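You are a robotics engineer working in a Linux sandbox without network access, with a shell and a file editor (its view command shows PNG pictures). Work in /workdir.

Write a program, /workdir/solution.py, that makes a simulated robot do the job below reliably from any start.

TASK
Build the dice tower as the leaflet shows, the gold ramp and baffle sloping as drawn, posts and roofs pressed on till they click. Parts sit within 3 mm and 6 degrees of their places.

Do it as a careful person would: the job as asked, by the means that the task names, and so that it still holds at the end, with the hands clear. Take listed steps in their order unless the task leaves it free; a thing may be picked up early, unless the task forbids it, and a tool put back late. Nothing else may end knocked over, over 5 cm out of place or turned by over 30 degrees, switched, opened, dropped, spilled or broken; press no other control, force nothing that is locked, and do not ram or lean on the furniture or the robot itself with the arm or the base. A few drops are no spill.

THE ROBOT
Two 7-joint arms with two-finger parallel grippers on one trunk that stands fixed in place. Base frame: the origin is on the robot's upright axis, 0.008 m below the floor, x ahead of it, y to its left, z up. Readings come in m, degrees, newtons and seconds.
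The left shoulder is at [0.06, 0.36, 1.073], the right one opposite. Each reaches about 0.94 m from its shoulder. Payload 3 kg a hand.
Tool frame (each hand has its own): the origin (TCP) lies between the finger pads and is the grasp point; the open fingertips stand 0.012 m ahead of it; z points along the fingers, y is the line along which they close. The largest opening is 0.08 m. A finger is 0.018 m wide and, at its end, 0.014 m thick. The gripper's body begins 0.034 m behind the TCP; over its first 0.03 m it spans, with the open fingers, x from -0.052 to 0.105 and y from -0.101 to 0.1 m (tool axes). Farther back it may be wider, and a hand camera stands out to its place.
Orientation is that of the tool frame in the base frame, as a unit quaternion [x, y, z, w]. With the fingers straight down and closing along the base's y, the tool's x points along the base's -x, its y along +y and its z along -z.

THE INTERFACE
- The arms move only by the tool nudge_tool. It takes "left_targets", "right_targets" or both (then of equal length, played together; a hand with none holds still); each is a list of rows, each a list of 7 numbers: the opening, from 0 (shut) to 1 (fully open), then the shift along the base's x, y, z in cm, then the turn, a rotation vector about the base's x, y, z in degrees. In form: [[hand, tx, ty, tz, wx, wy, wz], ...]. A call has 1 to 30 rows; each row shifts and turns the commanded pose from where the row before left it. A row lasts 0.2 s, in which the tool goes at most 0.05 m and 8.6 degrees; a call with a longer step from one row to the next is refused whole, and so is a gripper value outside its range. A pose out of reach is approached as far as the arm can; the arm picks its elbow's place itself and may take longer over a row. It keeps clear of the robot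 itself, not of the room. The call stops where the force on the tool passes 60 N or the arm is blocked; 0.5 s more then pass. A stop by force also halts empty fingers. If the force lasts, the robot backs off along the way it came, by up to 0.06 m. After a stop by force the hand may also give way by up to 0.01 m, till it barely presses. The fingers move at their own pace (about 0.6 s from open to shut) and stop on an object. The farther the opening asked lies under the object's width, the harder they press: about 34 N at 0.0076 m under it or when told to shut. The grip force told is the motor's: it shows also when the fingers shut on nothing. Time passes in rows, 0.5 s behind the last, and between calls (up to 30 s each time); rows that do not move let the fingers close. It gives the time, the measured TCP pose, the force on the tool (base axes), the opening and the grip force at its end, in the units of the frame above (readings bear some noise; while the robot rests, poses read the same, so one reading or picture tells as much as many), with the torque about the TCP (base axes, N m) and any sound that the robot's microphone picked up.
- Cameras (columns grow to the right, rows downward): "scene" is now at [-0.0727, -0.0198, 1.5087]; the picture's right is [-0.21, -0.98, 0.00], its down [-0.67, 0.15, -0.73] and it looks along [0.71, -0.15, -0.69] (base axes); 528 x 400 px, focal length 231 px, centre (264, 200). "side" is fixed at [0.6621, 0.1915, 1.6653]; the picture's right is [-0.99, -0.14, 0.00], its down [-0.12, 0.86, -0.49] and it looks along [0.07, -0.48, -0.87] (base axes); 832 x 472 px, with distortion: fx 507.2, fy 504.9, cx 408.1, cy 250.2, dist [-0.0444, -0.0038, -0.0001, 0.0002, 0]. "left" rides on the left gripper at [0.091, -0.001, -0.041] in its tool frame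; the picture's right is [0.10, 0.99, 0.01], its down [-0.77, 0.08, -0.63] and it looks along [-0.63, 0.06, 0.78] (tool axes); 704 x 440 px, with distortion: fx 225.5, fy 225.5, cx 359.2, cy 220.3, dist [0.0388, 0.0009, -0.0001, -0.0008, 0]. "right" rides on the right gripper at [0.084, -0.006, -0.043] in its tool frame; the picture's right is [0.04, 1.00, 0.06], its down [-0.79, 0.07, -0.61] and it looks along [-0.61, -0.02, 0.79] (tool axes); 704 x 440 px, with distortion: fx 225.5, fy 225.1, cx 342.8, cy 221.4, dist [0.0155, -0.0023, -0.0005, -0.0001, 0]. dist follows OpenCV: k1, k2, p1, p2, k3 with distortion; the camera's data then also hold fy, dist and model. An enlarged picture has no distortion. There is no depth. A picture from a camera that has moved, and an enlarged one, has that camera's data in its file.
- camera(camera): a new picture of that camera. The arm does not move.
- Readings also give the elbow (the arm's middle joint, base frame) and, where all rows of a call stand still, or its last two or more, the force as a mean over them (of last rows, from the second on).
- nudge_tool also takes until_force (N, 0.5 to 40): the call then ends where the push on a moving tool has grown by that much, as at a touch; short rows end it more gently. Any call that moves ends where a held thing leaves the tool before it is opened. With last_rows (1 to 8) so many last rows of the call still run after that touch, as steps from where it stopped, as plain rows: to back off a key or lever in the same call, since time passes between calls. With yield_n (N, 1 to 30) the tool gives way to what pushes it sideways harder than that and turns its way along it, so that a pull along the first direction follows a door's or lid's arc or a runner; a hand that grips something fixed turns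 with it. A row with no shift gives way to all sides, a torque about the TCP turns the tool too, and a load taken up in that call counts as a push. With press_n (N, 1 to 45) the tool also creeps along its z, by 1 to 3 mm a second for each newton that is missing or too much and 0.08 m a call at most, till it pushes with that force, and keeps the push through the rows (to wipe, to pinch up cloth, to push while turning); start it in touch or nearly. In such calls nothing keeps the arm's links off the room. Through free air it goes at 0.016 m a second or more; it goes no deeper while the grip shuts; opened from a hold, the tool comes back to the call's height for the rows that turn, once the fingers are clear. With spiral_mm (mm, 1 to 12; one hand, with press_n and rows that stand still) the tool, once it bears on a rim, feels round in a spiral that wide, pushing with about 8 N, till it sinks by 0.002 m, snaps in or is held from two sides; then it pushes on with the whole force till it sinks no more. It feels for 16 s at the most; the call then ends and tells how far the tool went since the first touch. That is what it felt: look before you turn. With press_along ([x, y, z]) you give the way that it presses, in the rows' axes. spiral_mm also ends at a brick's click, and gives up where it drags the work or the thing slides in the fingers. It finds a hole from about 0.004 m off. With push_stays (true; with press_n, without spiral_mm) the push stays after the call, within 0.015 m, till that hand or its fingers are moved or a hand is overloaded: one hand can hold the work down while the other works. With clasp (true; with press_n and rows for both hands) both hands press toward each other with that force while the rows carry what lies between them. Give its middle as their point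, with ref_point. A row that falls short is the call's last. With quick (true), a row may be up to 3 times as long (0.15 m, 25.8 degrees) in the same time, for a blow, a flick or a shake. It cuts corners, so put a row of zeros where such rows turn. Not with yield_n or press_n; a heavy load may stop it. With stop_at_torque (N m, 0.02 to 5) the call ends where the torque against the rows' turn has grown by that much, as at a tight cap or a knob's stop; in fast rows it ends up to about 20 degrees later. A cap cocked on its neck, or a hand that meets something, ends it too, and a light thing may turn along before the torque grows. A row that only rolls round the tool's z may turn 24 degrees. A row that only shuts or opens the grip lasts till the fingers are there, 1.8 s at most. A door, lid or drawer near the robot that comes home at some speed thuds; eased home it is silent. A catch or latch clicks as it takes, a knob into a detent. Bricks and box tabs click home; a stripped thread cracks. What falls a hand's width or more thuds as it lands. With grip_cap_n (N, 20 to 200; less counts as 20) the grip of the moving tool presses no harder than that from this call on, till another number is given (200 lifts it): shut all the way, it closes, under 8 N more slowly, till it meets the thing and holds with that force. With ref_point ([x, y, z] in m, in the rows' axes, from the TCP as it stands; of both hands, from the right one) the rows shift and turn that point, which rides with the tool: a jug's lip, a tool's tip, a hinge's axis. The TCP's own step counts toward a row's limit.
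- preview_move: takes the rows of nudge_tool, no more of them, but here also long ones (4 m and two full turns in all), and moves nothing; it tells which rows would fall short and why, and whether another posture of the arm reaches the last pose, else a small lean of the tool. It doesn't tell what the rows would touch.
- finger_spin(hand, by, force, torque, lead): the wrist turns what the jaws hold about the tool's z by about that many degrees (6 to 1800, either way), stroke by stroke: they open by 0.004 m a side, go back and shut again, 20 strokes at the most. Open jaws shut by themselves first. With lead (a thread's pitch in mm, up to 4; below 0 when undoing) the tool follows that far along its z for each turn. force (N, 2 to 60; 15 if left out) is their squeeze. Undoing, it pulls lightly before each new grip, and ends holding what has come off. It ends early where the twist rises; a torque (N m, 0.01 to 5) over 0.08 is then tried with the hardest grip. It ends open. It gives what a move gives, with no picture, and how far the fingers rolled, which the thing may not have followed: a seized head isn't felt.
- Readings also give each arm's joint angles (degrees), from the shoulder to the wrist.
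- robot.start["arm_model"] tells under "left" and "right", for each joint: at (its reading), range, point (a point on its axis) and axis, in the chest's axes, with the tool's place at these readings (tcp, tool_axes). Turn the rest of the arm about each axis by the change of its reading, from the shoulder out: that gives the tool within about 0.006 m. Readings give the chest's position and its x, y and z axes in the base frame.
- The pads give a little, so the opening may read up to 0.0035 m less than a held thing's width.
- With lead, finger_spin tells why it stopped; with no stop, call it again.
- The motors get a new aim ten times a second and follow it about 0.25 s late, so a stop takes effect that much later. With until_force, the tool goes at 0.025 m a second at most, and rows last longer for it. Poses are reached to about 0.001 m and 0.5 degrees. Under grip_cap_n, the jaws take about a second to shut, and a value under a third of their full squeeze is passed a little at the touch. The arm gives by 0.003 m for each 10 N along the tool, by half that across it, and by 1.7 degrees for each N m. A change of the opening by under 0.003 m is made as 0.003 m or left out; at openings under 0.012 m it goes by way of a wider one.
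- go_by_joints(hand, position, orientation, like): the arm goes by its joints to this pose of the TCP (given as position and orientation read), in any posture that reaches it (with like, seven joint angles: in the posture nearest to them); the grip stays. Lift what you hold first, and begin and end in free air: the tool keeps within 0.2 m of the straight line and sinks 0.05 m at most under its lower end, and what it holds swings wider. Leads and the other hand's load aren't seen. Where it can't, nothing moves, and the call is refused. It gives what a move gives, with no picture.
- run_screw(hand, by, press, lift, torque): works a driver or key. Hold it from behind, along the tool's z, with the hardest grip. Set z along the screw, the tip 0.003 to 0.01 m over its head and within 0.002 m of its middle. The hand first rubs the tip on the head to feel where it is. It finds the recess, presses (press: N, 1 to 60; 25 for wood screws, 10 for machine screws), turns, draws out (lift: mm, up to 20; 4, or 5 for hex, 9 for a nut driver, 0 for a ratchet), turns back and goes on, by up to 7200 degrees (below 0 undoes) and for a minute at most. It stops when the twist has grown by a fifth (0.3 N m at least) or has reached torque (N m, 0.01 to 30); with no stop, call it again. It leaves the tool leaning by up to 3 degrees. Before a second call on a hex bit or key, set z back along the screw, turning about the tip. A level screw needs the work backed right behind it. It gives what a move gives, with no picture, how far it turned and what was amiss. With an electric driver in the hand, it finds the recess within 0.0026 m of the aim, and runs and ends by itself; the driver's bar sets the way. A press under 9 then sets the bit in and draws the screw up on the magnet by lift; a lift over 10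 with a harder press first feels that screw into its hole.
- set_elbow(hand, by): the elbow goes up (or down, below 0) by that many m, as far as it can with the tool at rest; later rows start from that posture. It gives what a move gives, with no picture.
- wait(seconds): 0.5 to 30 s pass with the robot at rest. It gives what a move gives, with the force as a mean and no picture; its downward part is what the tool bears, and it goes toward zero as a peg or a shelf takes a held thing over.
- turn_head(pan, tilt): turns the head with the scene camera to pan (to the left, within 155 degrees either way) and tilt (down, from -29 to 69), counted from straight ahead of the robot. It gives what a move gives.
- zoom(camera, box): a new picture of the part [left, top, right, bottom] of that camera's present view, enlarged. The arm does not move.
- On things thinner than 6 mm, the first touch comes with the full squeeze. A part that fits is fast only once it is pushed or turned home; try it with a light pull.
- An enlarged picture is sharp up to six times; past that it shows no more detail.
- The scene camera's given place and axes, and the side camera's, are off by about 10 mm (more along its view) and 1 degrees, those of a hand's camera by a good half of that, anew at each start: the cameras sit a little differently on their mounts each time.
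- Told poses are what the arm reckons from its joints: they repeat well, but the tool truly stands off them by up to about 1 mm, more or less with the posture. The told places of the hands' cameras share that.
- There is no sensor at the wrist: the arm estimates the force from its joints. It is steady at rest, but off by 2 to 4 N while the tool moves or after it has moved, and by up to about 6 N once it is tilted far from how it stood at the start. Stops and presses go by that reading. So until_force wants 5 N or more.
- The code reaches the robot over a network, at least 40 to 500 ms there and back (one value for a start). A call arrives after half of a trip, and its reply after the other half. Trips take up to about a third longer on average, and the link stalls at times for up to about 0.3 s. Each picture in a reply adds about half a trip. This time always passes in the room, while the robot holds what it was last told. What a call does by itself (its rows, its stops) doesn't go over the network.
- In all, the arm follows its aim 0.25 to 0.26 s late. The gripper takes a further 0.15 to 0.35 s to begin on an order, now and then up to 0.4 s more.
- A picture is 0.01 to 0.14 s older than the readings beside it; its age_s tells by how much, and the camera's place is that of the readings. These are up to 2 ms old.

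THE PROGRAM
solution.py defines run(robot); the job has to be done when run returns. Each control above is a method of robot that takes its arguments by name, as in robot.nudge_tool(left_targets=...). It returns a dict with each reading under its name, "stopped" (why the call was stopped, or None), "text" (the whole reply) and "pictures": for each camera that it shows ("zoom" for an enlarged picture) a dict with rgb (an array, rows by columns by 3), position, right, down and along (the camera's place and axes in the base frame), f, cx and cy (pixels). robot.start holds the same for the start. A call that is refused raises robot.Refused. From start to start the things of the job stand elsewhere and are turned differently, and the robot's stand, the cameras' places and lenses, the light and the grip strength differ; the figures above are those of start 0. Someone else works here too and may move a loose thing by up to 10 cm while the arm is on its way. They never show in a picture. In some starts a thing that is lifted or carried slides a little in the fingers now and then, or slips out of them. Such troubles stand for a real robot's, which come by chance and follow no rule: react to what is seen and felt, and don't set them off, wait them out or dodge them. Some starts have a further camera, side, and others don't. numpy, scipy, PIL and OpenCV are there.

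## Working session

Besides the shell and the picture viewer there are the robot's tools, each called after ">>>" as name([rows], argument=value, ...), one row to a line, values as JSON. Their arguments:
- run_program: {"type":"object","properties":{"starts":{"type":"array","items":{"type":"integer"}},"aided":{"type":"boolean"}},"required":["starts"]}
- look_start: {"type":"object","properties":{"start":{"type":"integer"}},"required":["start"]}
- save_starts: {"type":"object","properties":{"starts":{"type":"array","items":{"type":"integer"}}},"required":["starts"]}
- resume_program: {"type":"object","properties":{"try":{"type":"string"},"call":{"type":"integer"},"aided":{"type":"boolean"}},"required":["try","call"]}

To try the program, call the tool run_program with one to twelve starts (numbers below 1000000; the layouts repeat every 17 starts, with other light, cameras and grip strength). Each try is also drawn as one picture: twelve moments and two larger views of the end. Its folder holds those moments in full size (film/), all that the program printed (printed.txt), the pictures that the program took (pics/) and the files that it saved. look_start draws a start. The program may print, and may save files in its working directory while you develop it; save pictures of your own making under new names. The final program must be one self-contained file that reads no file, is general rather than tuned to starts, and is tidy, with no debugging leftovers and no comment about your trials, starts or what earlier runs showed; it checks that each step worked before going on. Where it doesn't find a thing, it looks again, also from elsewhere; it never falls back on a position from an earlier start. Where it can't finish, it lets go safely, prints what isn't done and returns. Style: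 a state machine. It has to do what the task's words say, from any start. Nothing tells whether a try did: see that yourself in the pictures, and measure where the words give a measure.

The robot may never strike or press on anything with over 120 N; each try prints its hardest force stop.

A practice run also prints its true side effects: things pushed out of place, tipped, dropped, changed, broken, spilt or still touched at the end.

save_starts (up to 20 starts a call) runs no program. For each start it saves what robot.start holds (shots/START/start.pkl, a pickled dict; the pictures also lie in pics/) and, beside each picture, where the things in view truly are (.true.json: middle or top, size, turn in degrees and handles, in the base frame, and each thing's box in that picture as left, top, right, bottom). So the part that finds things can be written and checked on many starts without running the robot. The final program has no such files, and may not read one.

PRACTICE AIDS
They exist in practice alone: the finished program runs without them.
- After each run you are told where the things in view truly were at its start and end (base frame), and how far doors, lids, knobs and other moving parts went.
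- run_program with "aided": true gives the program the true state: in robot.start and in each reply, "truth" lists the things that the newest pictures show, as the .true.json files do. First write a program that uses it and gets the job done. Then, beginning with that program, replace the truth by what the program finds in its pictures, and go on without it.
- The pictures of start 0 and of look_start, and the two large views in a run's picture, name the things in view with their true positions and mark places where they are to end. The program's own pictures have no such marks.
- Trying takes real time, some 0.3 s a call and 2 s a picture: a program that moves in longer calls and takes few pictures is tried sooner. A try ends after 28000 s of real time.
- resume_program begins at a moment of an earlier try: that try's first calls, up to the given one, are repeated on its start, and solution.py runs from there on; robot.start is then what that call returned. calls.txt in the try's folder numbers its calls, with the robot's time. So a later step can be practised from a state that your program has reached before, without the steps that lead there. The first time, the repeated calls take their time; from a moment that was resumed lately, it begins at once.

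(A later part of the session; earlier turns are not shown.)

```bash
cd /workdir && cat src/80_handling.py
```

```text
# ---------------------------------------------------------------- handling

AS_GRIPPED = (0.3, 0.12, 0.25, 0.08, 0.2, 0)
SHIFTED = (2, 0.12, 2, 0.08, 0.2, 0)
SWUNG = (2, 0.12, 2, 0.08, 2, 0)
NEAR_SEAT = (1.5, 1.5, 1, 0.05, 0.05, 0.7)
PADS = shift(z=PAD_MIDDLE)
JIGGLE_N = 20
NUDGES = np.zeros((3, 3)), ring(0.9, 0, sides=4), ring(1.8, 0, sides=6)


class Handling:
    """One arm at work on one move. Held is the thing's pose in the tool's frame, and origin where it was lifted."""

    def __init__(self, crew, move):
        self.crew, self.table, self.move = crew, crew.table, move
        self.arm, self.thing, self.grip = move.arm, move.thing, move.grip
        self.gripped = self.held = self.origin = None
        self.arm.clicked = False

    @property
    def goal(self):
        return self.table.courtyard.pose @ self.move.goal if self.move.seat else self.move.goal

    def sight(self, thing):
        if not self.crew.sight(self.arm, thing):
            raise Trouble(f'the {thing.kind.name} is not where it was')

    def steer(self, goal, point, tolerance):
        """Nudges the hand till a point, given in its frame, is over where the goal has it, or till it touches."""
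        for gain in (1, 0.7, 0.6, 0.5, 0.4):
            pose = self.arm.pose
            at = carry(pose, point)
            off, twist = carry(goal, point) - at, turn_between(pose, goal)
            if length(off * [1, 1, 0.3]) < tolerance and length(twist) < 2 * tolerance:
                return
            gain = 1 if length(off) > 2 else gain
            if not self.arm.glide(shift(*gain * off) @ about(at, turn(*gain * 0.75 * twist)) @ pose, 4,
                                  until_force=2 * TOUCH_N):
                return

    def approach(self):
        """Brings the fingertips just over the thing and above the grip, looking on the way."""
        arm, thing, grip = self.arm, self.thing, self.grip.pose
        if not self.crew.travel(arm, self.crew.cruising(thing.pose @ grip)):
            self.table.misses.append(thing.pose @ grip)
            raise Trouble(f'the arm does not get to the {thing.kind.name}')
        self.sight(thing)
        above = descent(thing.pose @ grip) if self.grip.width else UP
        clear = thing.corners[:, 2].max() - carry(thing.pose @ grip, FINGER.corners)[:, 2].min()
        if not arm.glide(shift(*above * (clear + 12)) @ thing.pose @ grip):
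            raise Trouble(f'something is in the way to the {thing.kind.name}')
        if not (self.crew.sight(arm, thing) or thing.stray):
            raise Trouble(f'the {thing.kind.name} has been moved')
        self.steer(shift(*above * (clear + 4)) @ thing.pose @ grip, place_of(PADS), 0.8)

    def grasp(self):
        arm, thing, grip = self.arm, self.thing, self.grip
        arm.opening = grip.opening
        self.approach()
        tool = thing.pose @ grip.pose
        self.table.misses.append(tool)
        if not arm.glide(shift(z=-5 * grip.shallow) @ tool, 3, until_force=TOUCH_N) and arm.pose[2, 3] > tool[2, 3] + 3:
            raise Trouble(f'the fingers touch something on the way down to the {thing.kind.name}')
        if grip.shallow:
            arm.rise(0.5)
        else:
            self.steer(tool, place_of(PADS), 0.5)
        arm.set_fingers(0)
        astray = inverse(arm.pose) @ tool
        self.held = self.gripped = (shift(astray[0, 3], 0, astray[2, 3]) @ turn(y=turn_between(np.eye(4), astray)[1])
                                    @ inverse(grip.pose))
        self.feel()
        self.table.misses.pop()

    def feel(self):
        """Makes sure that the thing is still between the fingers."""
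        self.thing.pose = self.arm.pose @ self.held
        if self.arm.width < 1 or not (self.grip.rough or -6 < self.arm.width - self.grip.width < 2.5):
            raise Trouble(f'the fingers do not hold the {self.thing.kind.name}')

    def take(self):
        """Grips the thing and draws it out of what it may stand in."""
        self.grasp()
        self.origin, self.thing.rack = self.thing.pose, None
        out = self.origin[:3, 2] if tilt_of(self.origin) < 25 else UP
        self.arm.glide(shift(*20 * out) @ self.arm.pose, 4)
        self.feel()

    def let_go(self):
        arm = self.arm
        if self.held is not None:
            self.thing.pose, self.held, self.origin = arm.pose @ self.held, None, None
            arm.set_fingers(max(self.grip.opening, arm.width + 9))
        gap = self.crew.cruising(arm.pose)[2, 3] - arm.pose[2, 3]
        arm.rise(12, 4)
        arm.rise(max(gap - 12, 0))

    def tool_for(self, target, height=0.0):
        return shift(z=height) @ target @ inverse(self.held)

    def see_held(self, views, others=(), trust=1.0):
        """Sees how the thing sits in the fingers.

        One camera leaves much open, so the thing counts as gripped unless it shows more of its edges as slid down,
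        shifted or swung, by margins that grow with trust. A pinched wall is seen edge-on, and only its ends tell.
        """
        self.held = self.gripped
        self.feel()
        shape, pads, still = self.thing.kind.shape, self.arm.pose @ PADS, [np.eye(4)]
        pairs = [(shape.stressing(self.held[1, :3], 20) if self.grip.width < 5 else shape, self.thing.pose)]
        down = np.array([way * depth for way in (-UP, pads[:3, 2]) for depth in range(2, 25)])
        near, far = (grid(span(x, 1), [0], span(z, 1)) @ pads[:3, :3].T for x, z in ((8, 8), (14, 20)))
        swings = [turn(*angle * pads[:3, 1]) for angle in span(24, 1.5)]
        found = [refit(pairs, views, others, pads, AS_GRIPPED)]
        for twists, shifts, spread, margin in ((still, down, AS_GRIPPED, 0.04), (still, near, SHIFTED, 0.11),
                                               (swings, far, SWUNG, 0.25)):
            guesses = sweep(pairs, views, (), place_of(pads), twists, shifts, 1.1, 4)
            change, share = fits(pairs, views, others, pads, spread, guesses, (1.4, 1.0, 0.6, 0.4))[0]
            found.append((change, share - trust * margin))
        change, share = max(found, key=lambda fit: fit[1])
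        self.held = inverse(self.arm.pose) @ change @ self.thing.pose
        if share > found[0][1] + 0.1:
            self.gripped = self.held
        self.feel()

    def travel(self, target):
        """Carries the thing to above a pose. Returns whether the arm got there."""
        load = [carry(self.held, self.thing.kind.shape.corners)]
        return self.crew.travel(self.arm, self.crew.cruising(self.tool_for(target), load), load)

    def carry_over(self):
        """Carries the thing to above its goal, and sees how it sits in the fingers."""
        thing, arrived = self.thing, self.travel(self.goal)
        self.feel()
        if not arrived:
            raise Trouble(f'the arm does not get through with the {thing.kind.name}')
        if not self.grip.rough:
            self.see_held([self.arm.look([thing.corners, thing.corners - [0, 0, 12]])])

    def aim(self, trust):
        """From just above it, sees the seat and the thing in the same pictures. Returns the pose to aim for."""
        arm, thing, tower = self.arm, self.thing, pairs_of(self.table.tower)
        self.feel()
        foot = thing.corners[thing.corners[:, 2] < thing.corners[:, 2].min() + 12]
        views = [arm.look(corners_of([thing, *self.table.tower]), 5), arm.look([foot, foot - [0, 0, 20]], 10)]
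        self.see_held(views, tower, trust)
        mouth = shift(z=self.move.seat.ledges[0]) @ self.goal
        return refit(tower, views, pairs_of([thing]), mouth, NEAR_SEAT)[0] @ self.goal

    def lowest_hold(self):
        """How near its seat the fingers can bring the thing."""
        terrain, slide = Terrain(self.table.all_but(self.thing), self.table.level), self.move.seat.slide
        rises = terrain.rises(self.arm, self.tool_for(self.goal), self.grip.opening)
        return max(rises[rises <= slide], default=slide)

    def height_over(self, target):
        self.feel()
        return self.thing.pose[2, 3] - target[2, 3]

    def lower(self, target, height):
        """Lowers the thing to this height over the target, or till it touches. Returns the height that it got to."""
        self.arm.rise(height - self.height_over(target), 2, until_force=TOUCH_N)
        return self.height_over(target)

    def jiggle(self):
        """Works the thing past a tight mouth, in small circles under a light push."""
        pose, foot = self.arm.pose, place_of(self.thing.pose)
        circles = [*ring(0.6, 0, sides=4), *ring(1.2, 0, sides=8), np.zeros(3)]
        self.arm.follow([shift(*offset - 0.6 * row * UP) @ about(foot, turn(z=0.8 * np.sin(row))) @ pose
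                         for row, offset in enumerate(circles)], until_force=JIGGLE_N)

    def press(self):
        """Presses the thing down, harder each time, till it clicks."""
        arm = self.arm
        for force, step in ((18, 2), (28, 2), (40, 2), (40, 4)):
            if not arm.clicked:
                arm.rise(-force, step, until_force=force)
        return arm.clicked

    def bear_down(self, target):
        """Presses with the fingertips astride the thing's neck, where it can't slide through them."""
        arm, self.origin = self.arm, None
        arm.set_fingers(self.grip.opening)
        arm.glide(shift(*carry(target, [0, 0, self.move.seat.neck + 8]) - lowest_spot(arm.pose)) @ arm.pose, 4)
        arm.set_fingers(NECK_WIDTH)
        if not self.press():
            raise Trouble(f'the {self.thing.kind.name} does not click')

    def insert(self):
        """Brings the thing home in its seat; where it lands on a ledge, looks and aims anew."""
        arm, seat = self.arm, self.move.seat
        for nudges in NUDGES:
            self.carry_over()
            self.sight(self.table.courtyard)
            low, arm.clicked = self.lowest_hold(), False
            end = low if seat.slide else -6
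            for nudge, trust in zip(nudges, itertools.cycle((1.0, 0.6, 0.35))):
                arm.glide(self.tool_for(self.goal, seat.ledges[0] + 8), 8)
                target = shift(*nudge) @ self.aim(trust)
                self.steer(self.tool_for(target, seat.ledges[0] + 2.5), place_of(self.held), 0.3)
                if max(low + 1, seat.ledges[-1] / 2) < self.lower(target, end) < seat.ledges[-1] + 3:
                    self.jiggle()
                    self.lower(target, end)
                if arm.clicked or self.height_over(target) < max(5, (low + seat.ledges[-1]) / 2):
                    if seat.clicks and not self.press():
                        self.bear_down(target)
                    return
        self.table.misses.append(self.goal @ self.grip.pose)
        raise Trouble(f'the {self.thing.kind.name} does not go into its seat')

    def touch_down(self, target):
        """Lowers the thing from above a pose till it is borne."""
        if self.arm.glide(self.tool_for(target, 18), until_force=2 * TOUCH_N):
            self.steer(self.tool_for(target, 15), place_of(self.held), 0.6)
            self.arm.rise(-22, 2, until_force=TOUCH_N)

    def set_down(self):
        """Leaves the thing on the table. If it doesn't show there it may cling to a pad, and is stripped off."""
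        arm, thing = self.arm, self.thing
        self.carry_over()
        self.touch_down(self.goal)
        borne = arm.pose
        self.let_go()
        thing.pose = self.goal
        if thing.stands and not (self.grip.rough or self.crew.sight(arm, thing)):
            arm.glide(shift(z=-8) @ borne, 3, until_force=TOUCH_N)
            arm.rise(-4, 2)
            self.let_go()

    def withdraw(self):
        """Puts what the hand still holds back, or else down where it is, and gets clear."""
        if self.origin is not None:
            self.arm.set_fingers(0)
            if self.arm.width > 1 and self.travel(self.origin):
                self.touch_down(self.origin)
            elif self.arm.width > 1:
                self.arm.rise(self.table.level - self.arm.pose[2, 3], 4, until_force=TOUCH_N)
        self.let_go()

    def slide(self):
        """Slides the courtyard. The hand bears most of its weight, and rises as it sags in the fingers."""
        arm, path = self.arm, self.move.path
        self.grasp()
        arm.rise(5, 2)
        tools = [self.tool_for(pose, lift) for pose, lift in zip(path, np.linspace(5, 9, len(path)))]
        free = arm.follow(arm.through(tools, 5), until_force=3 * TOUCH_N)
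        arm.rise(-15, 2, until_force=TOUCH_N)
        self.let_go()
        self.table.put_courtyard(shift(*self.thing.pose[:2, 3], path[0][2, 3]) @ turn(z=yaw_of(self.thing.pose)))
        self.sight(self.thing)
        if not free:
            raise Trouble('the courtyard does not slide all the way')

    def drag(self):
        """Draws the thing over the table with the shut fingers' tips."""
        arm, thing, (start, *path) = self.arm, self.thing, self.move.path
        arm.opening = 0
        self.approach()
        arm.glide(shift(z=-8) @ thing.pose @ self.grip.pose, 2, until_force=TOUCH_N)
        tools = arm.through([pose @ inverse(start) @ arm.pose for pose in path], 4)
        arm.follow([arm.pose] * 5 + tools, press_n=9, press_along=[0, 0, -1])
        thing.pose = self.goal @ inverse(start) @ thing.pose
        self.let_go()
```

```bash
cd /workdir && cat src/90_job.py; cat dev/build.sh dev/run_job.py dev/ends.py dev/pv.py dev/lg.sh
```

```text
# ------------------------------------------------------- the state machine

MOST_TROUBLES, MOST_MOVES = 14, 60


class Job:
    """Each state is a method that does its work and returns the next state."""

    def __init__(self, robot):
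        self.crew = Crew(robot)
        self.failures = Trouble, robot.Refused
        self.path, self.in_the_way, self.hemmed_in, self.troubles = [], [], [], []
        self.handling, self.moves = None, 0

    @property
    def table(self):
        return self.crew.table

    @property
    def planner(self):
        return Planner(self.crew.arms, self.table)

    def run(self):
        state = self.survey
        while state:
            state = self.advance(state)

    def advance(self, state):
        try:
            return state()
        except self.failures as trouble:
            self.troubles.append((state, str(trouble)))
            lately = [failed for failed, _ in self.troubles[-3:]]
            stuck = state in (self.survey, self.plan, self.recover) and lately == [state] * 3
            if stuck or len(self.troubles) > MOST_TROUBLES:
                return self.give_up
            return self.survey if state == self.survey else self.recover

    def survey(self):
        self.crew.survey()
        return self.choose_site

    def choose_site(self):
        """Plans to slide the courtyard to where the arms can bring every part, or out of their way to a lost one."""
        sites = Sites(self.planner)
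        self.path = sites.path_aside(self.hemmed_in) if self.hemmed_in else sites.best_path()
        self.in_the_way = sites.in_the_way(self.path)
        return self.plan

    def plan(self):
        self.handling = None
        if not self.table.open_seats():
            return self.finish
        due = self.table.open_seats()[0].kind
        if self.in_the_way:
            lane = [(point, 80) for pose in self.path for point in carry(pose, grid([-90, -45, 0], [0], [0]))]
            proposals = [self.planner.route(self.in_the_way.pop(), keep_free=lane)]
        elif len(self.path) > 1:
            return self.slide
        else:
            proposals = self.planner.proposals()
        move = next((move for move in proposals if move.arm), None)
        self.moves += 1
        if move is None and not self.hemmed_in:
            self.hemmed_in = self.table.loose(due)
            return self.choose_site
        if move is None or self.moves > MOST_MOVES:
            raise Trouble(f'the hands find no way to fit the {due.name}')
        self.handling = Handling(self.crew, move)
        return self.drag if move.path else self.take

    def slide(self):
        move = self.planner.tow(self.path)
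        if move.arm:
            self.handling = Handling(self.crew, move)
            self.handling.slide()
        self.path = self.path[len(move.path) - 1:] if move.arm else []
        return self.plan

    def drag(self):
        self.handling.drag()
        return self.review

    def take(self):
        self.handling.take()
        return self.fit if self.handling.move.seat else self.set_down

    def set_down(self):
        self.handling.set_down()
        return self.review

    def review(self):
        """Looks at a part that was left on the table. One that wasn't upright may have rolled, so it is sought."""
        thing = self.handling.thing
        if self.handling.grip.rough or not thing.stands:
            return self.recover
        self.handling.sight(thing)
        return self.plan

    def fit(self):
        self.handling.insert()
        self.handling.let_go()
        return self.check

    def check(self):
        """A click tells that a part is home; the others are looked at."""
        move = self.handling.move
        self.table.put_in(move.thing, move.seat)
        if not (move.seat.clicks or self.crew.sees_seated(move.arm, move.thing)):
            move.thing.seat = None
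            raise Trouble(f'the {move.thing.kind.name} does not show in its seat')
        was_aside, self.hemmed_in = self.hemmed_in, []
        return self.choose_site if was_aside or move.thing.stray else self.plan

    def recover(self):
        """Frees the hand, and finds out anew where everything is."""
        handling = self.handling
        if handling:
            handling.withdraw()
        self.crew.roll_call(handling and handling.thing)
        seat = handling and self.table.seat_under(handling.thing)
        if seat and (handling.arm.clicked or not seat.clicks):
            self.table.put_in(handling.thing, seat)
        return self.choose_site

    def give_up(self):
        if self.handling:
            with contextlib.suppress(*self.failures):
                self.handling.withdraw()
        state, reason = self.troubles[-1]
        left = ['every part'] if state == self.survey else [
            thing.kind.name for kind in self.table.kit.parts for thing in self.table.loose(kind)]
        print(f'The tower is not finished: {reason}. Not fitted: {", ".join(left)}.')
        return self.finish

    def finish(self):
        for arm in self.crew.arms:
            with contextlib.suppress(*self.failures):
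                self.crew.park(arm)
        return None


def run(robot):
    Job(robot).run()
#!/bin/bash
# usage: build.sh runfile  (dev build)   |  build.sh final
cd /workdir
export OMP_NUM_THREADS=1 OPENBLAS_NUM_THREADS=1
if [ "$1" = final ]; then cat src/[0-9]*.py > /tmp/sol.py; else cat src/[0-9]*.py dev/hooks.py "$@" > /tmp/sol.py; fi
mkdir -p /tmp/t && cd /tmp/t && python3 -c "
import time; t=time.time()
exec(open('/tmp/sol.py').read()); Kit(.96); print('import ok', round(time.time()-t,1))" && cp /tmp/sol.py /workdir/solution.py
def run(robot):
    robot = Counting(robot); state = None
    if 'RESUME' in globals():
        import base64
        d = min(pickle.loads(base64.b64decode(RESUME)), key=lambda d: abs(d['clock'] - robot.start['clock'])); globals()['PARTS'] = d['parts']; robot.start = {**d['start'], **{k: v for k, v in robot.start.items() if k != 'pictures'}}
        for p in robot.start['pictures'].values(): p['rgb'] = np.zeros((440, 704, 3))
    job = _SAVE['job'] = Job(robot); crew = _SAVE['crew'] = job.crew; state = job.survey
    if 'RESUME' in globals():
        restore(crew, d); _N[0] = d['n']; state = getattr(job, d['state'])
    states = {}
    try:
        while state:
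            name = state.__name__
            if name in ('plan', 'choose_site'):
                dump(crew, 'table.pkl'); d = pickle.load(open('table.pkl', 'rb'))
                d.update(n=_N[0], state=name, start={**{k: v for k, v in robot.start.items() if k != 'truth'}, 'pictures': {s: {k: v for k, v in p.items() if k != 'rgb'} for s, p in robot.start['pictures'].items()}}); states[_N[0]] = d
                _SAVE['target'] = None
                if len(crew.table.tower) > globals().get('PARTS', 99): break
            if name not in ('plan', 'check', 'fit'): log(name.upper(), say(job.handling.move) if name in ('take', 'drag') else '')
            n = len(job.troubles); state = job.advance(state)
            if len(job.troubles) > n: log('TROUBLE', job.troubles[-1][1])
            if time.time() - _T0 > globals().get('CAP', 4000 if 'RESUME' in globals() else 9000): break
    except Exception as e:
        log(traceback.format_exc()); print(repr(e))
    print('troubles', len(job.troubles), 'parts', crew.table and len(crew.table.tower) - 1, 'calls', _N[0], 'secs', round(time.time() - _T0))
    pickle.dump(_SAVE['trace'], open('trace.pkl', 'wb')); pickle.dump(states, open('states.pkl', 'wb')); pickle.dump(_SAVE['views'], open('views.pkl', 'wb'))
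import sys,glob,numpy as np,cv2
from PIL import Image,ImageDraw
ds=[d for d in sorted(glob.glob('/workdir/runs/%s*'%sys.argv[1])) if glob.glob(d+'/film/*')]; out=Image.new('RGB',(6*230,230*-(-len(ds)//6)))
for i,d in enumerate(ds):
    im=Image.open(sorted(glob.glob(d+'/film/*.png'))[-1]).convert('RGB'); a=np.array(im).astype(float)
    m=cv2.GaussianBlur(((a[...,2]>1.35*a[...,0])&(a[...,2]>1.2*a[...,1])&(a[...,2]>40)).astype(np.float32),(0,0),12); y,x=np.unravel_index(m.argmax(),m.shape); h=38
    c=im.crop((x-h,y-h-6,x+h,y+h-6)).resize((230,230),Image.LANCZOS); ImageDraw.Draw(c).text((2,2),d.split('start')[1],fill=(255,0,0)); out.paste(c,(i%6*230,i//6*230))
out.save('/tmp/v.png')
import sys,glob,json,numpy as np
from PIL import Image,ImageDraw
# pv.py run cols scale n n n-m ...
r,cols,k=sys.argv[1],int(sys.argv[2]),float(sys.argv[3]); F={int(f.split('/')[-1].split('_')[0]):f for f in glob.glob('/workdir/runs/%s/pics/*zoom.png'%r)}
ns=[n for a in sys.argv[4:] for n in range(int(a.split('-')[0]),int(a.split('-')[-1])+1) if n in F]
w,h=int(704*k),int(440*k); out=Image.new('RGB',(w*cols,h*-(-len(ns)//cols)))
for i,n in enumerate(ns):
    im=Image.open(F[n]).convert('RGB').resize((w,h),Image.LANCZOS); ImageDraw.Draw(im).text((2,2),str(n),fill=(255,255,0)); out.paste(im,(i%cols*w,i//cols*h))
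out.save('/tmp/v.png'); print(out.size,len(ns))
#!/bin/bash
# lg.sh run from to [grep -v pattern]
awk -v a=$2 -v b=$3 '{s=$0; gsub(/[\[\]]/," ",s); split(s,f," "); if ($0 !~ /^\[/) {if (on) print} else {on=(f[1]+0>=a && f[1]+0<=b); if (on) print}}' /workdir/runs/$1/log.txt | sed -e 's/^\[ *\([0-9]*\) *[0-9]*s\]/\1/; s/  */ /g; s/\[ /[/g; s/ \]/]/g; s/stopped in row \([0-9]*\).*changed[^|]*/row \1/; s/\([0-9]\.[0-9]\)[0-9]\( -\?[0-9]\+\.[0-9]*\)\{0\}\b\(XX\)/\1/g; s/vs truth/T/; s/until_force/uf/' | grep -Ev "${4:-^$}" | cut -c1-200
```

```bash
cd /workdir && python3 -c "
from PIL import Image
im=Image.open('runs/046_start4009/film.png'); print(im.size); w,h=im.size
im.crop((0,int(h*0.55),w,h)).save('/tmp/v.png')"; for s in 4000 4001 4002 4003 4004 4005 4006 4007 4009 4010 4011; do echo $s $(wc -l < runs/046_start$s/calls.txt); done; head -5 runs/046_start4001/calls.txt | cut -c1-200; cat runs/046_start4008/printed.txt
```

```text
(1280, 1000)
4000 626
4001 702
4002 594
4003 638
4004 640
4005 685
4006 658
4007 725
4009 635
4010 871
4011 687
1 2.5 s nudge_tool
2 3.8 s go_by_joints
3 7.2 s nudge_tool
4 9.7 s nudge_tool
5 10.1 s zoom
```

View /tmp/v.png

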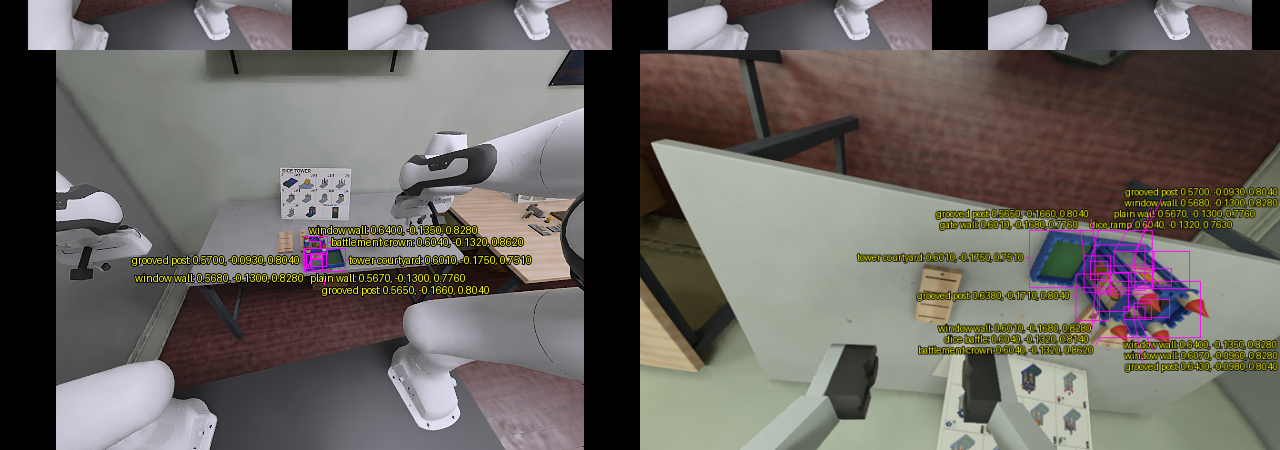

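```bash
cd /workdir && python3 -c "
from PIL import Image
im=Image.open('runs/046_start4009/film.png')
im.crop((1020,760,1230,920)).resize((840,640),Image.LANCZOS).save('/tmp/v.png')"; ls runs/046_start4008/pics | wc -l; ls runs/046_start4008/pics | tail -12; cat dev/hooks.py
```

```text
534
748_zoom.json
748_zoom.png
750_zoom.json
750_zoom.png
752_zoom.json
752_zoom.png
757_zoom.json
757_zoom.png
761_zoom.json
761_zoom.png
763_zoom.json
763_zoom.png


# ---- development hooks
import pickle, time, traceback, builtins
np.set_printoptions(suppress=True, precision=2, linewidth=200)
_LOG = open('log.txt', 'w'); _T0 = time.time(); _N = [0]; _SAVE = dict(views=[])
def log(*a):
    print('[%3d %4.0fs]' % (_N[0], time.time() - _T0), *a, file=_LOG, flush=True)
def brief(T): return '%s yaw %.1f tilt %.1f' % (place_of(T).round(1), yaw_of(T), tilt_of(T))
class Counting:
    def __init__(s, r): s._r = r; s.start = r.start; s.Refused = r.Refused; s.truth = {}
    def __getattr__(s, n):
        def call(**k):
            out = getattr(s._r, n)(**k); _N[0] += 1
            side = 'left' if 'left_targets' in k or 'left' in (k.get('camera'), k.get('hand')) else 'right'
            _SAVE.setdefault('trace', {})[_N[0]] = (n, side, k, {a: b for a, b in out.items() if a.startswith(side) or a in ('clock', 'stopped')})
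            extra = [l for l in out['text'].split('\n') if l and not l.startswith(('stops so far', 'clock', 'left_', 'right_', 'chest', 'head ', 'left joints', 'right joints'))]
            if extra and n != 'zoom': log('   !', ' | '.join(extra)[:330].replace('the commanded pose now lies on the row\'s line, as far along as the tool got', ''))
            if n == 'zoom': _SAVE['truth'] = out.get('truth'); _SAVE['pic'] = out['pictures']['zoom']
            return out
        return call
def spy(owner, name, after):
    f = getattr(owner, name) if owner else globals()[name]
    static = owner and isinstance(owner.__dict__[name], staticmethod)
    def g(*a, **k):
        r = f(*a, **k); after(r, *a, **k); return r
    if owner: setattr(owner, name, staticmethod(g) if static else g)
    else: globals()[name] = g
def _look(v, arm, *a, **k):
    v.n = _N[0]; _SAVE['views'].append(dict(n=v.n, pose=v.pose, tool=arm.pose, width=arm.width, white=arm.white, side=arm.side, truth=_SAVE['truth'], f=v.focal, cx=v.centre[0] + .5, cy=v.centre[1] + .5, told=camera_pose(_SAVE['pic']),
        jpg=cv2.imencode('.jpg', np.asarray(_SAVE['pic']['rgb'], np.uint8)[..., ::-1], [cv2.IMWRITE_JPEG_QUALITY, 95, cv2.IMWRITE_JPEG_SAMPLING_FACTOR, cv2.IMWRITE_JPEG_SAMPLING_FACTOR_444])[1].tobytes()))
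spy(Arm, 'look', _look)
spy(Crew, 'calibrate', lambda r, c, arm: log('calibrated', arm.side, place_of(arm.mount_error), turn_between(np.eye(4), arm.mount_error), arm.white, 'f', arm.lens['f']))
spy(Crew, '_measure_courtyard', lambda r, c, kit, arm, *a: log('court', r, brief(c.table.courtyard.pose), 'scale %.4f level %.2f' % (c.table.kit.scale, c.table.level), place_of(arm.mount_error), turn_between(np.eye(4), arm.mount_error), _SAVE['shares']))
spy(None, 'adjust', lambda r, *a: _SAVE.update(shares=np.array([m.mean() for m in r[1]])))
spy(None, 'fits', lambda r, *a, **k: _SAVE.update(share=np.array([x[1] for x in r]), cm=[]))
spy(None, 'colour_match', lambda r, *a, **k: _SAVE['cm'].append(r))
spy(Crew, '_courtyard_at', lambda r, *a: log('court at', r[0] is not None and brief(r[0]), _SAVE.get('share')))
spy(Crew, '_recognise', lambda r, c, kind, v, g, *a: log('  recognise', kind.name, 'view', v.n, g.mean(0).round(), 'share', _SAVE['share'], 'fill,spill', *np.array(_SAVE['cm']).T, 'FOUND ' + brief(r[0].pose) if r else ''))
spy(Crew, '_tell_walls_apart', lambda _, c, r: [log('  ', w.kind.name, brief(w.pose), np.array(t)) for w, t in r.items()])
spy(Crew, 'find_front', lambda r, c: log('front', brief(c.table.front)))
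def dump(crew, name):
    t = crew.table
    seats = sum(t.kit.steps, []) if t else []
    pickle.dump(dict(scale=t.kit.scale, level=t.level, front=t.front, things=[(x.kind.name, x.pose, x.seat and seats.index(x.seat), x.rack and t.things.index(x.rack)) for x in t.things],
        arms=[(a.mount, a.mount_error, a.white, a.opening, {k: v for k, v in a.lens.items() if k != 'rgb'}, a in crew.out) for a in crew.arms]) if t else None, open(name, 'wb'))
def compare(crew, truth):
    for t in truth or []:
        c = np.array(t['centre']) * 1000; key = t['name'].split()[-1]
        mine = [x for x in crew.table.things if x.kind.name.split()[-1] == key]
        if mine:
            m = min(mine, key=lambda x: length(x.middle - c)); d = m.middle - c
            dy = wrap(yaw_of(m.pose) - t['yaw'] - 90, 360 / len(m.kind.turns))
            bad = length(d) > 3 or abs(dy) > 2 or (key == 'wall' and m.kind.name != t['name'])
            log('   truth', t['name'], d.round(1), round(dy, 1), 'tilt', t['tilt'], 'BAD' if bad else '')
            if bad: print('BAD', t['name'], m.kind.name, d.round(1), round(dy, 1))
def six(T): return np.r_[place_of(T), turn_between(np.eye(4), T)].round(2)
def table_state(crew):
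    t = crew.table; seats = sum(t.kit.steps, [])
    return dict(scale=t.kit.scale, level=t.level, front=t.front, things=[(x.kind.name, x.pose, x.seat and seats.index(x.seat), x.rack and t.things.index(x.rack)) for x in t.things])
def restore(crew, d):
    kit = Kit(d['scale']); kinds = {k.name: k for k in vars(kit).values() if isinstance(k, Kind)}; seats = sum(kit.steps, [])
    t = crew.table = Table(kit, d['things'][0][1]); t.level = d['level']; t.front = d['front']
    t.things += [Thing(kinds[n], p, None if s is None else seats[s]) for n, p, s, rk in d['things'][1:]]
    for x, (n, p, s, rk) in zip(t.things, d['things']):
        if rk: x.rack = t.things[rk]
        x.stray = not x.stands
    crew.out = set()
    for a, s in zip(crew.arms, d['arms']):
        a.mount, a.mount_error, a.white, a.opening, lens, out = s; a.lens = dict(lens, rgb=np.zeros((440, 704, 3)))
        if out: crew.out.add(a)
def around(owner, name, before, after):
    f = getattr(owner, name)
    def g(*a, **k):
        b = before(*a, **k)
        try: r = f(*a, **k)
        except Trouble as e: log('  ', name, 'TROUBLE', e, 'shares', _SAVE.get('share')); raise
        after(b, r, *a, **k); return r
    setattr(owner, name, g)
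def vs_truth(thing):
    key = thing.kind.name.split()[-1]
    ts = [t for t in _SAVE.get('truth') or [] if t['name'].split()[-1] == key]
    if not ts: return ''
    t = min(ts, key=lambda t: length(np.array(t['centre']) * 1000 - thing.middle))
    return 'vs truth %s yaw %.1f tilt %s/%.1f' % ((thing.middle - np.array(t['centre']) * 1000).round(1), wrap(yaw_of(thing.pose) - t['yaw'], 90), t['tilt'], tilt_of(thing.pose))
def hyp(): r = _SAVE['refits']; return [r[0], max(r[1:4]), max(r[4:7])] + r[7:] if len(r) > 4 else r
def _note_table(v, arm, *a, **k):
    c = _SAVE.get('crew')
    if c and c.table: _SAVE['views'][-1]['table'] = table_state(c)
spy(Arm, 'look', _note_table)
spy(None, 'refit', lambda r, *a, **k: _SAVE.setdefault('refits', []).append(round(r[1], 2)))
around(Crew, 'sight', lambda c, arm, t, *a: (t.pose.copy(), _SAVE.update(refits=[]))[0], lambda b, r, c, arm, t, *a: log('  sight' if r else '  UNSEEN', t.kind.name, six(inverse(b) @ t.pose)[[0, 1, 2, 5]], _SAVE['refits'][0], _SAVE['share'][:1], vs_truth(t)))
around(Handling, 'grasp', lambda *a: 0, lambda b, r, h: log('  grasped width %.1f/%.1f' % (h.arm.width, h.grip.width), six(h.held @ h.grip.pose), h.arm.reading('contact_force')))
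spy(None, 'presence', lambda r, *a: _SAVE.setdefault('pres', []).append(round(r, 2)))
around(Crew, 'sees_seated', lambda *a: _SAVE.update(pres=[]), lambda b, r, c, arm, t: log('  seated' if r else '  NOT SEATED', t.kind.name, _SAVE['pres'], vs_truth(t)))
spy(Crew, '_likeliest', lambda r, c, t, *a: log('    likeliest', [(round(m, 2), carry(p, t.kind.shape.middle).round().tolist(), round(tilt_of(p))) for m, p in r[:1]]))
spy(Crew, 'seek', lambda r, c, t, near: log('  SEEK', t.kind.name, near.round(), r and brief(t.pose), vs_truth(t)))
around(Handling, 'carry_over', lambda h, *a: _SAVE.update(refits=[]), lambda b, r, h, *a: log('  in hand', six(h.held @ h.grip.pose), hyp(), 'w %.1f' % h.arm.width, vs_truth(h.thing)))
def _aimed(b, r, h, *a):
    _SAVE['target'] = r; log('  aim: hand', six(h.held @ h.grip.pose), 'tower', six(inverse(h.goal) @ r), hyp(), vs_truth(h.thing))
around(Handling, 'aim', lambda h, *a: _SAVE.update(refits=[]), _aimed)
around(Handling, 'steer', lambda *a: _N[0], lambda b, r, h, goal, p, tol: tol < 0.4 and log('  steered', _N[0] - b, carry(h.arm.pose, p) - carry(goal, p), turn_between(goal, h.arm.pose)))
def _followed(b, r, arm, poses, **k):
    h = _SAVE['job'].handling
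    if k and h and h.held is not None and _SAVE.get('target') is not None:
        log('  ', {a: b for a, b in k.items() if a != 'press_along'}, 'free' if r else 'STOP', 'at', six(inverse(_SAVE['target']) @ arm.pose @ h.held), 'F', arm.reading('contact_force'), 'w %.1f' % arm.width, 'CLICK' if arm.clicked else '')
    elif r and not k and length(place_of(arm.pose) - place_of(poses[-1])) > 5: log('   SHORT', place_of(arm.pose) - place_of(poses[-1]))
around(Arm, 'follow', lambda *a, **k: 0, _followed)
def say(m):
    if not m.arm: return '%s: none %.0f' % (m.thing.kind.name, m.cost)
    return '%s by %s width %.0f lean %+d cost %.1f %s' % (m.thing.kind.name, m.arm.side, m.grip.width, round(np.degrees(np.arcsin(-m.grip.pose[2, 0]))), m.cost, place_of(m.seat.pose).round() if m.seat else 'aside ' + brief(m.goal)) + (' ROUGH' if m.grip.rough else ' shallow' if m.grip.shallow else '')
spy(Sites, 'in_the_way', lambda r, s, p: len(p) > 1 and log('  path', len(p), brief(p[0]), '->', brief(p[-1])))
#, lambda r, j: len(j.path) > 1 and log('  path', len(j.path), 'aside' if j.hemmed_in else '', brief(j.path[0]), '->', brief(j.path[-1])))
```

View /tmp/v.png

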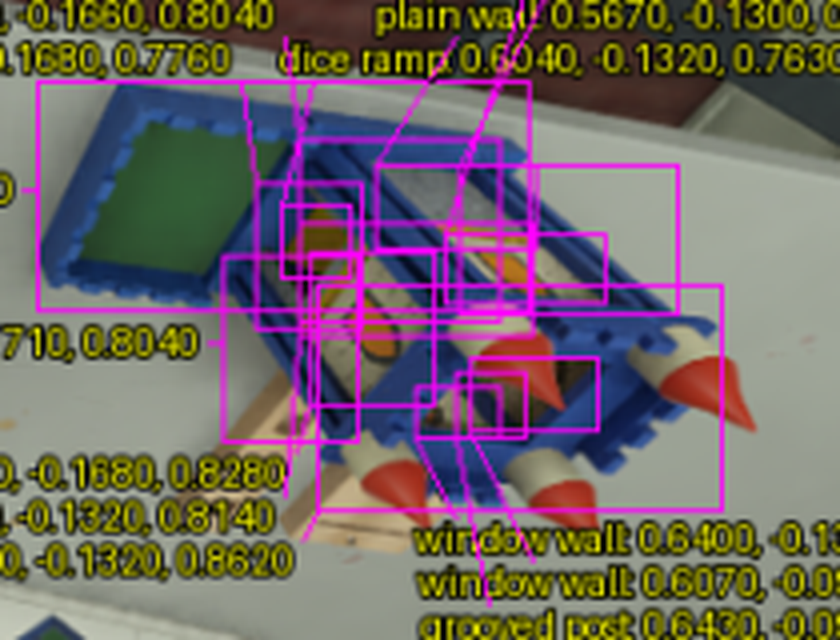

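```bash
cd /workdir && echo "PARTS = 5; CAP = 2400" > /tmp/parts.py && dev/build.sh dev/run_job.py /tmp/parts.py
```

```text
import ok 3.6
```

>>> run_program(starts=[4008,4010], aided=true)

```text
start 4008: the program ran to its end; ended at 1160 s after 415 calls; force stops 0; side effects: none; picture: runs/047_start4008/film.png
truly, at the start (base frame, m): tower courtyard middle [0.684, -0.159, 0.76], turned -95.0 degrees; dice ramp middle [0.84, 0.163, 0.761], turned -73.0 degrees; gate wall middle [0.816, -0.425, 0.773], turned 88.0 degrees; window wall middle [0.692, -0.421, 0.773], turned -92.0 degrees; plain wall middle [0.79, 0.046, 0.773], turned -92.0 degrees; window wall middle [0.749, 0.047, 0.773], turned -92.0 degrees; plain wall middle [0.734, -0.423, 0.773], turned -92.0 degrees; window wall middle [0.775, -0.424, 0.773], turned -92.0 degrees; plain wall middle [0.832, 0.044, 0.773], turned -92.0 degrees; window wall middle [0.708, 0.048, 0.773], turned 88.0 degrees; dice baffle middle [0.607, 0.11, 0.76], turned -117.0 degrees; battlement crown middle [0.637, -0.606, 0.755], turned -111.0 degrees; grooved post middle [0.705, -0.052, 0.81], turned -92.0 degrees; grooved post middle [0.746, -0.053, 0.81], turned -92.0 degrees; grooved post middle [0.787, -0.054, 0.81], turned -92.0 degrees; grooved post middle [0.828, -0.056, 0.81], turned -92.0 degrees
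truly, at the end (base frame, m): tower courtyard middle [0.6, -0.082, 0.76], turned 176.0 degrees; dice ramp middle [0.597, -0.124, 0.772], turned 176.0 degrees; gate wall middle [0.816, -0.425, 0.773], turned 88.0 degrees; window wall middle [0.692, -0.421, 0.773], turned -92.0 degrees; plain wall middle [0.79, 0.046, 0.773], turned -92.0 degrees; window wall middle [0.749, 0.047, 0.773], turned -92.0 degrees; plain wall middle [0.734, -0.423, 0.773], turned -92.0 degrees; window wall middle [0.775, -0.424, 0.773], turned -92.0 degrees; plain wall middle [0.832, 0.044, 0.773], turned -92.0 degrees; window wall middle [0.708, 0.049, 0.773], turned 88.0 degrees; dice baffle middle [0.617, 0.116, 0.76], turned -117.0 degrees; battlement crown middle [0.637, -0.606, 0.755], turned -111.0 degrees; grooved post middle [0.635, -0.091, 0.812], turned 86.0 degrees; grooved post middle [0.63, -0.162, 0.812], turned -4.0 degrees; grooved post middle [0.559, -0.157, 0.812], turned -4.0 degrees; grooved post middle [0.564, -0.087, 0.812], turned -4.0 degrees
troubles 1 parts 5 calls 415 secs 1750

start 4010: the program ran to its end; ended at 694 s after 264 calls; force stops 0; side effects: none; picture: runs/047_start4010/film.png
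truly, at the start (base frame, m): tower courtyard middle [0.824, -0.145, 0.764], turned -125.0 degrees; dice ramp middle [0.888, 0.175, 0.765], turned -70.0 degrees; gate wall middle [0.865, 0.081, 0.778], turned -91.0 degrees; window wall middle [0.728, -0.387, 0.778], turned -91.0 degrees; plain wall middle [0.779, 0.082, 0.778], turned -91.0 degrees; window wall middle [0.771, -0.388, 0.778], turned -91.0 degrees; plain wall middle [0.822, 0.081, 0.778], turned -91.0 degrees; window wall middle [0.736, 0.083, 0.778], turned 89.0 degrees; plain wall middle [0.814, -0.389, 0.778], turned 89.0 degrees; window wall middle [0.857, -0.389, 0.778], turned -91.0 degrees; dice baffle middle [0.695, 0.194, 0.764], turned -77.0 degrees; battlement crown middle [0.696, -0.53, 0.758], turned -91.0 degrees; grooved post middle [0.734, -0.017, 0.816], turned -91.0 degrees; grooved post middle [0.777, -0.018, 0.816], turned -91.0 degrees; grooved post middle [0.82, -0.019, 0.816], turned -91.0 degrees; grooved post middle [0.863, -0.019, 0.816], turned -91.0 degrees
truly, at the end (base frame, m): tower courtyard middle [0.639, -0.01, 0.764], turned 176.0 degrees; dice ramp middle [0.636, -0.054, 0.777], turned 176.0 degrees; gate wall middle [0.865, 0.081, 0.778], turned -91.0 degrees; window wall middle [0.728, -0.387, 0.778], turned -91.0 degrees; plain wall middle [0.779, 0.082, 0.778], turned -91.0 degrees; window wall middle [0.771, -0.388, 0.778], turned -91.0 degrees; plain wall middle [0.822, 0.081, 0.778], turned -91.0 degrees; window wall middle [0.736, 0.083, 0.778], turned 89.0 degrees; plain wall middle [0.814, -0.389, 0.778], turned 89.0 degrees; window wall middle [0.857, -0.389, 0.778], turned -91.0 degrees; dice baffle middle [0.695, 0.194, 0.764], turned -77.0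 degrees; battlement crown middle [0.696, -0.53, 0.758], turned -91.0 degrees; grooved post middle [0.602, -0.014, 0.818], turned -4.0 degrees; grooved post middle [0.676, -0.019, 0.818], turned -4.0 degrees; grooved post middle [0.596, -0.088, 0.818], turned 176.0 degrees; grooved post middle [0.67, -0.093, 0.818], turned -4.0 degrees
troubles 0 parts 5 calls 264 secs 1060
```

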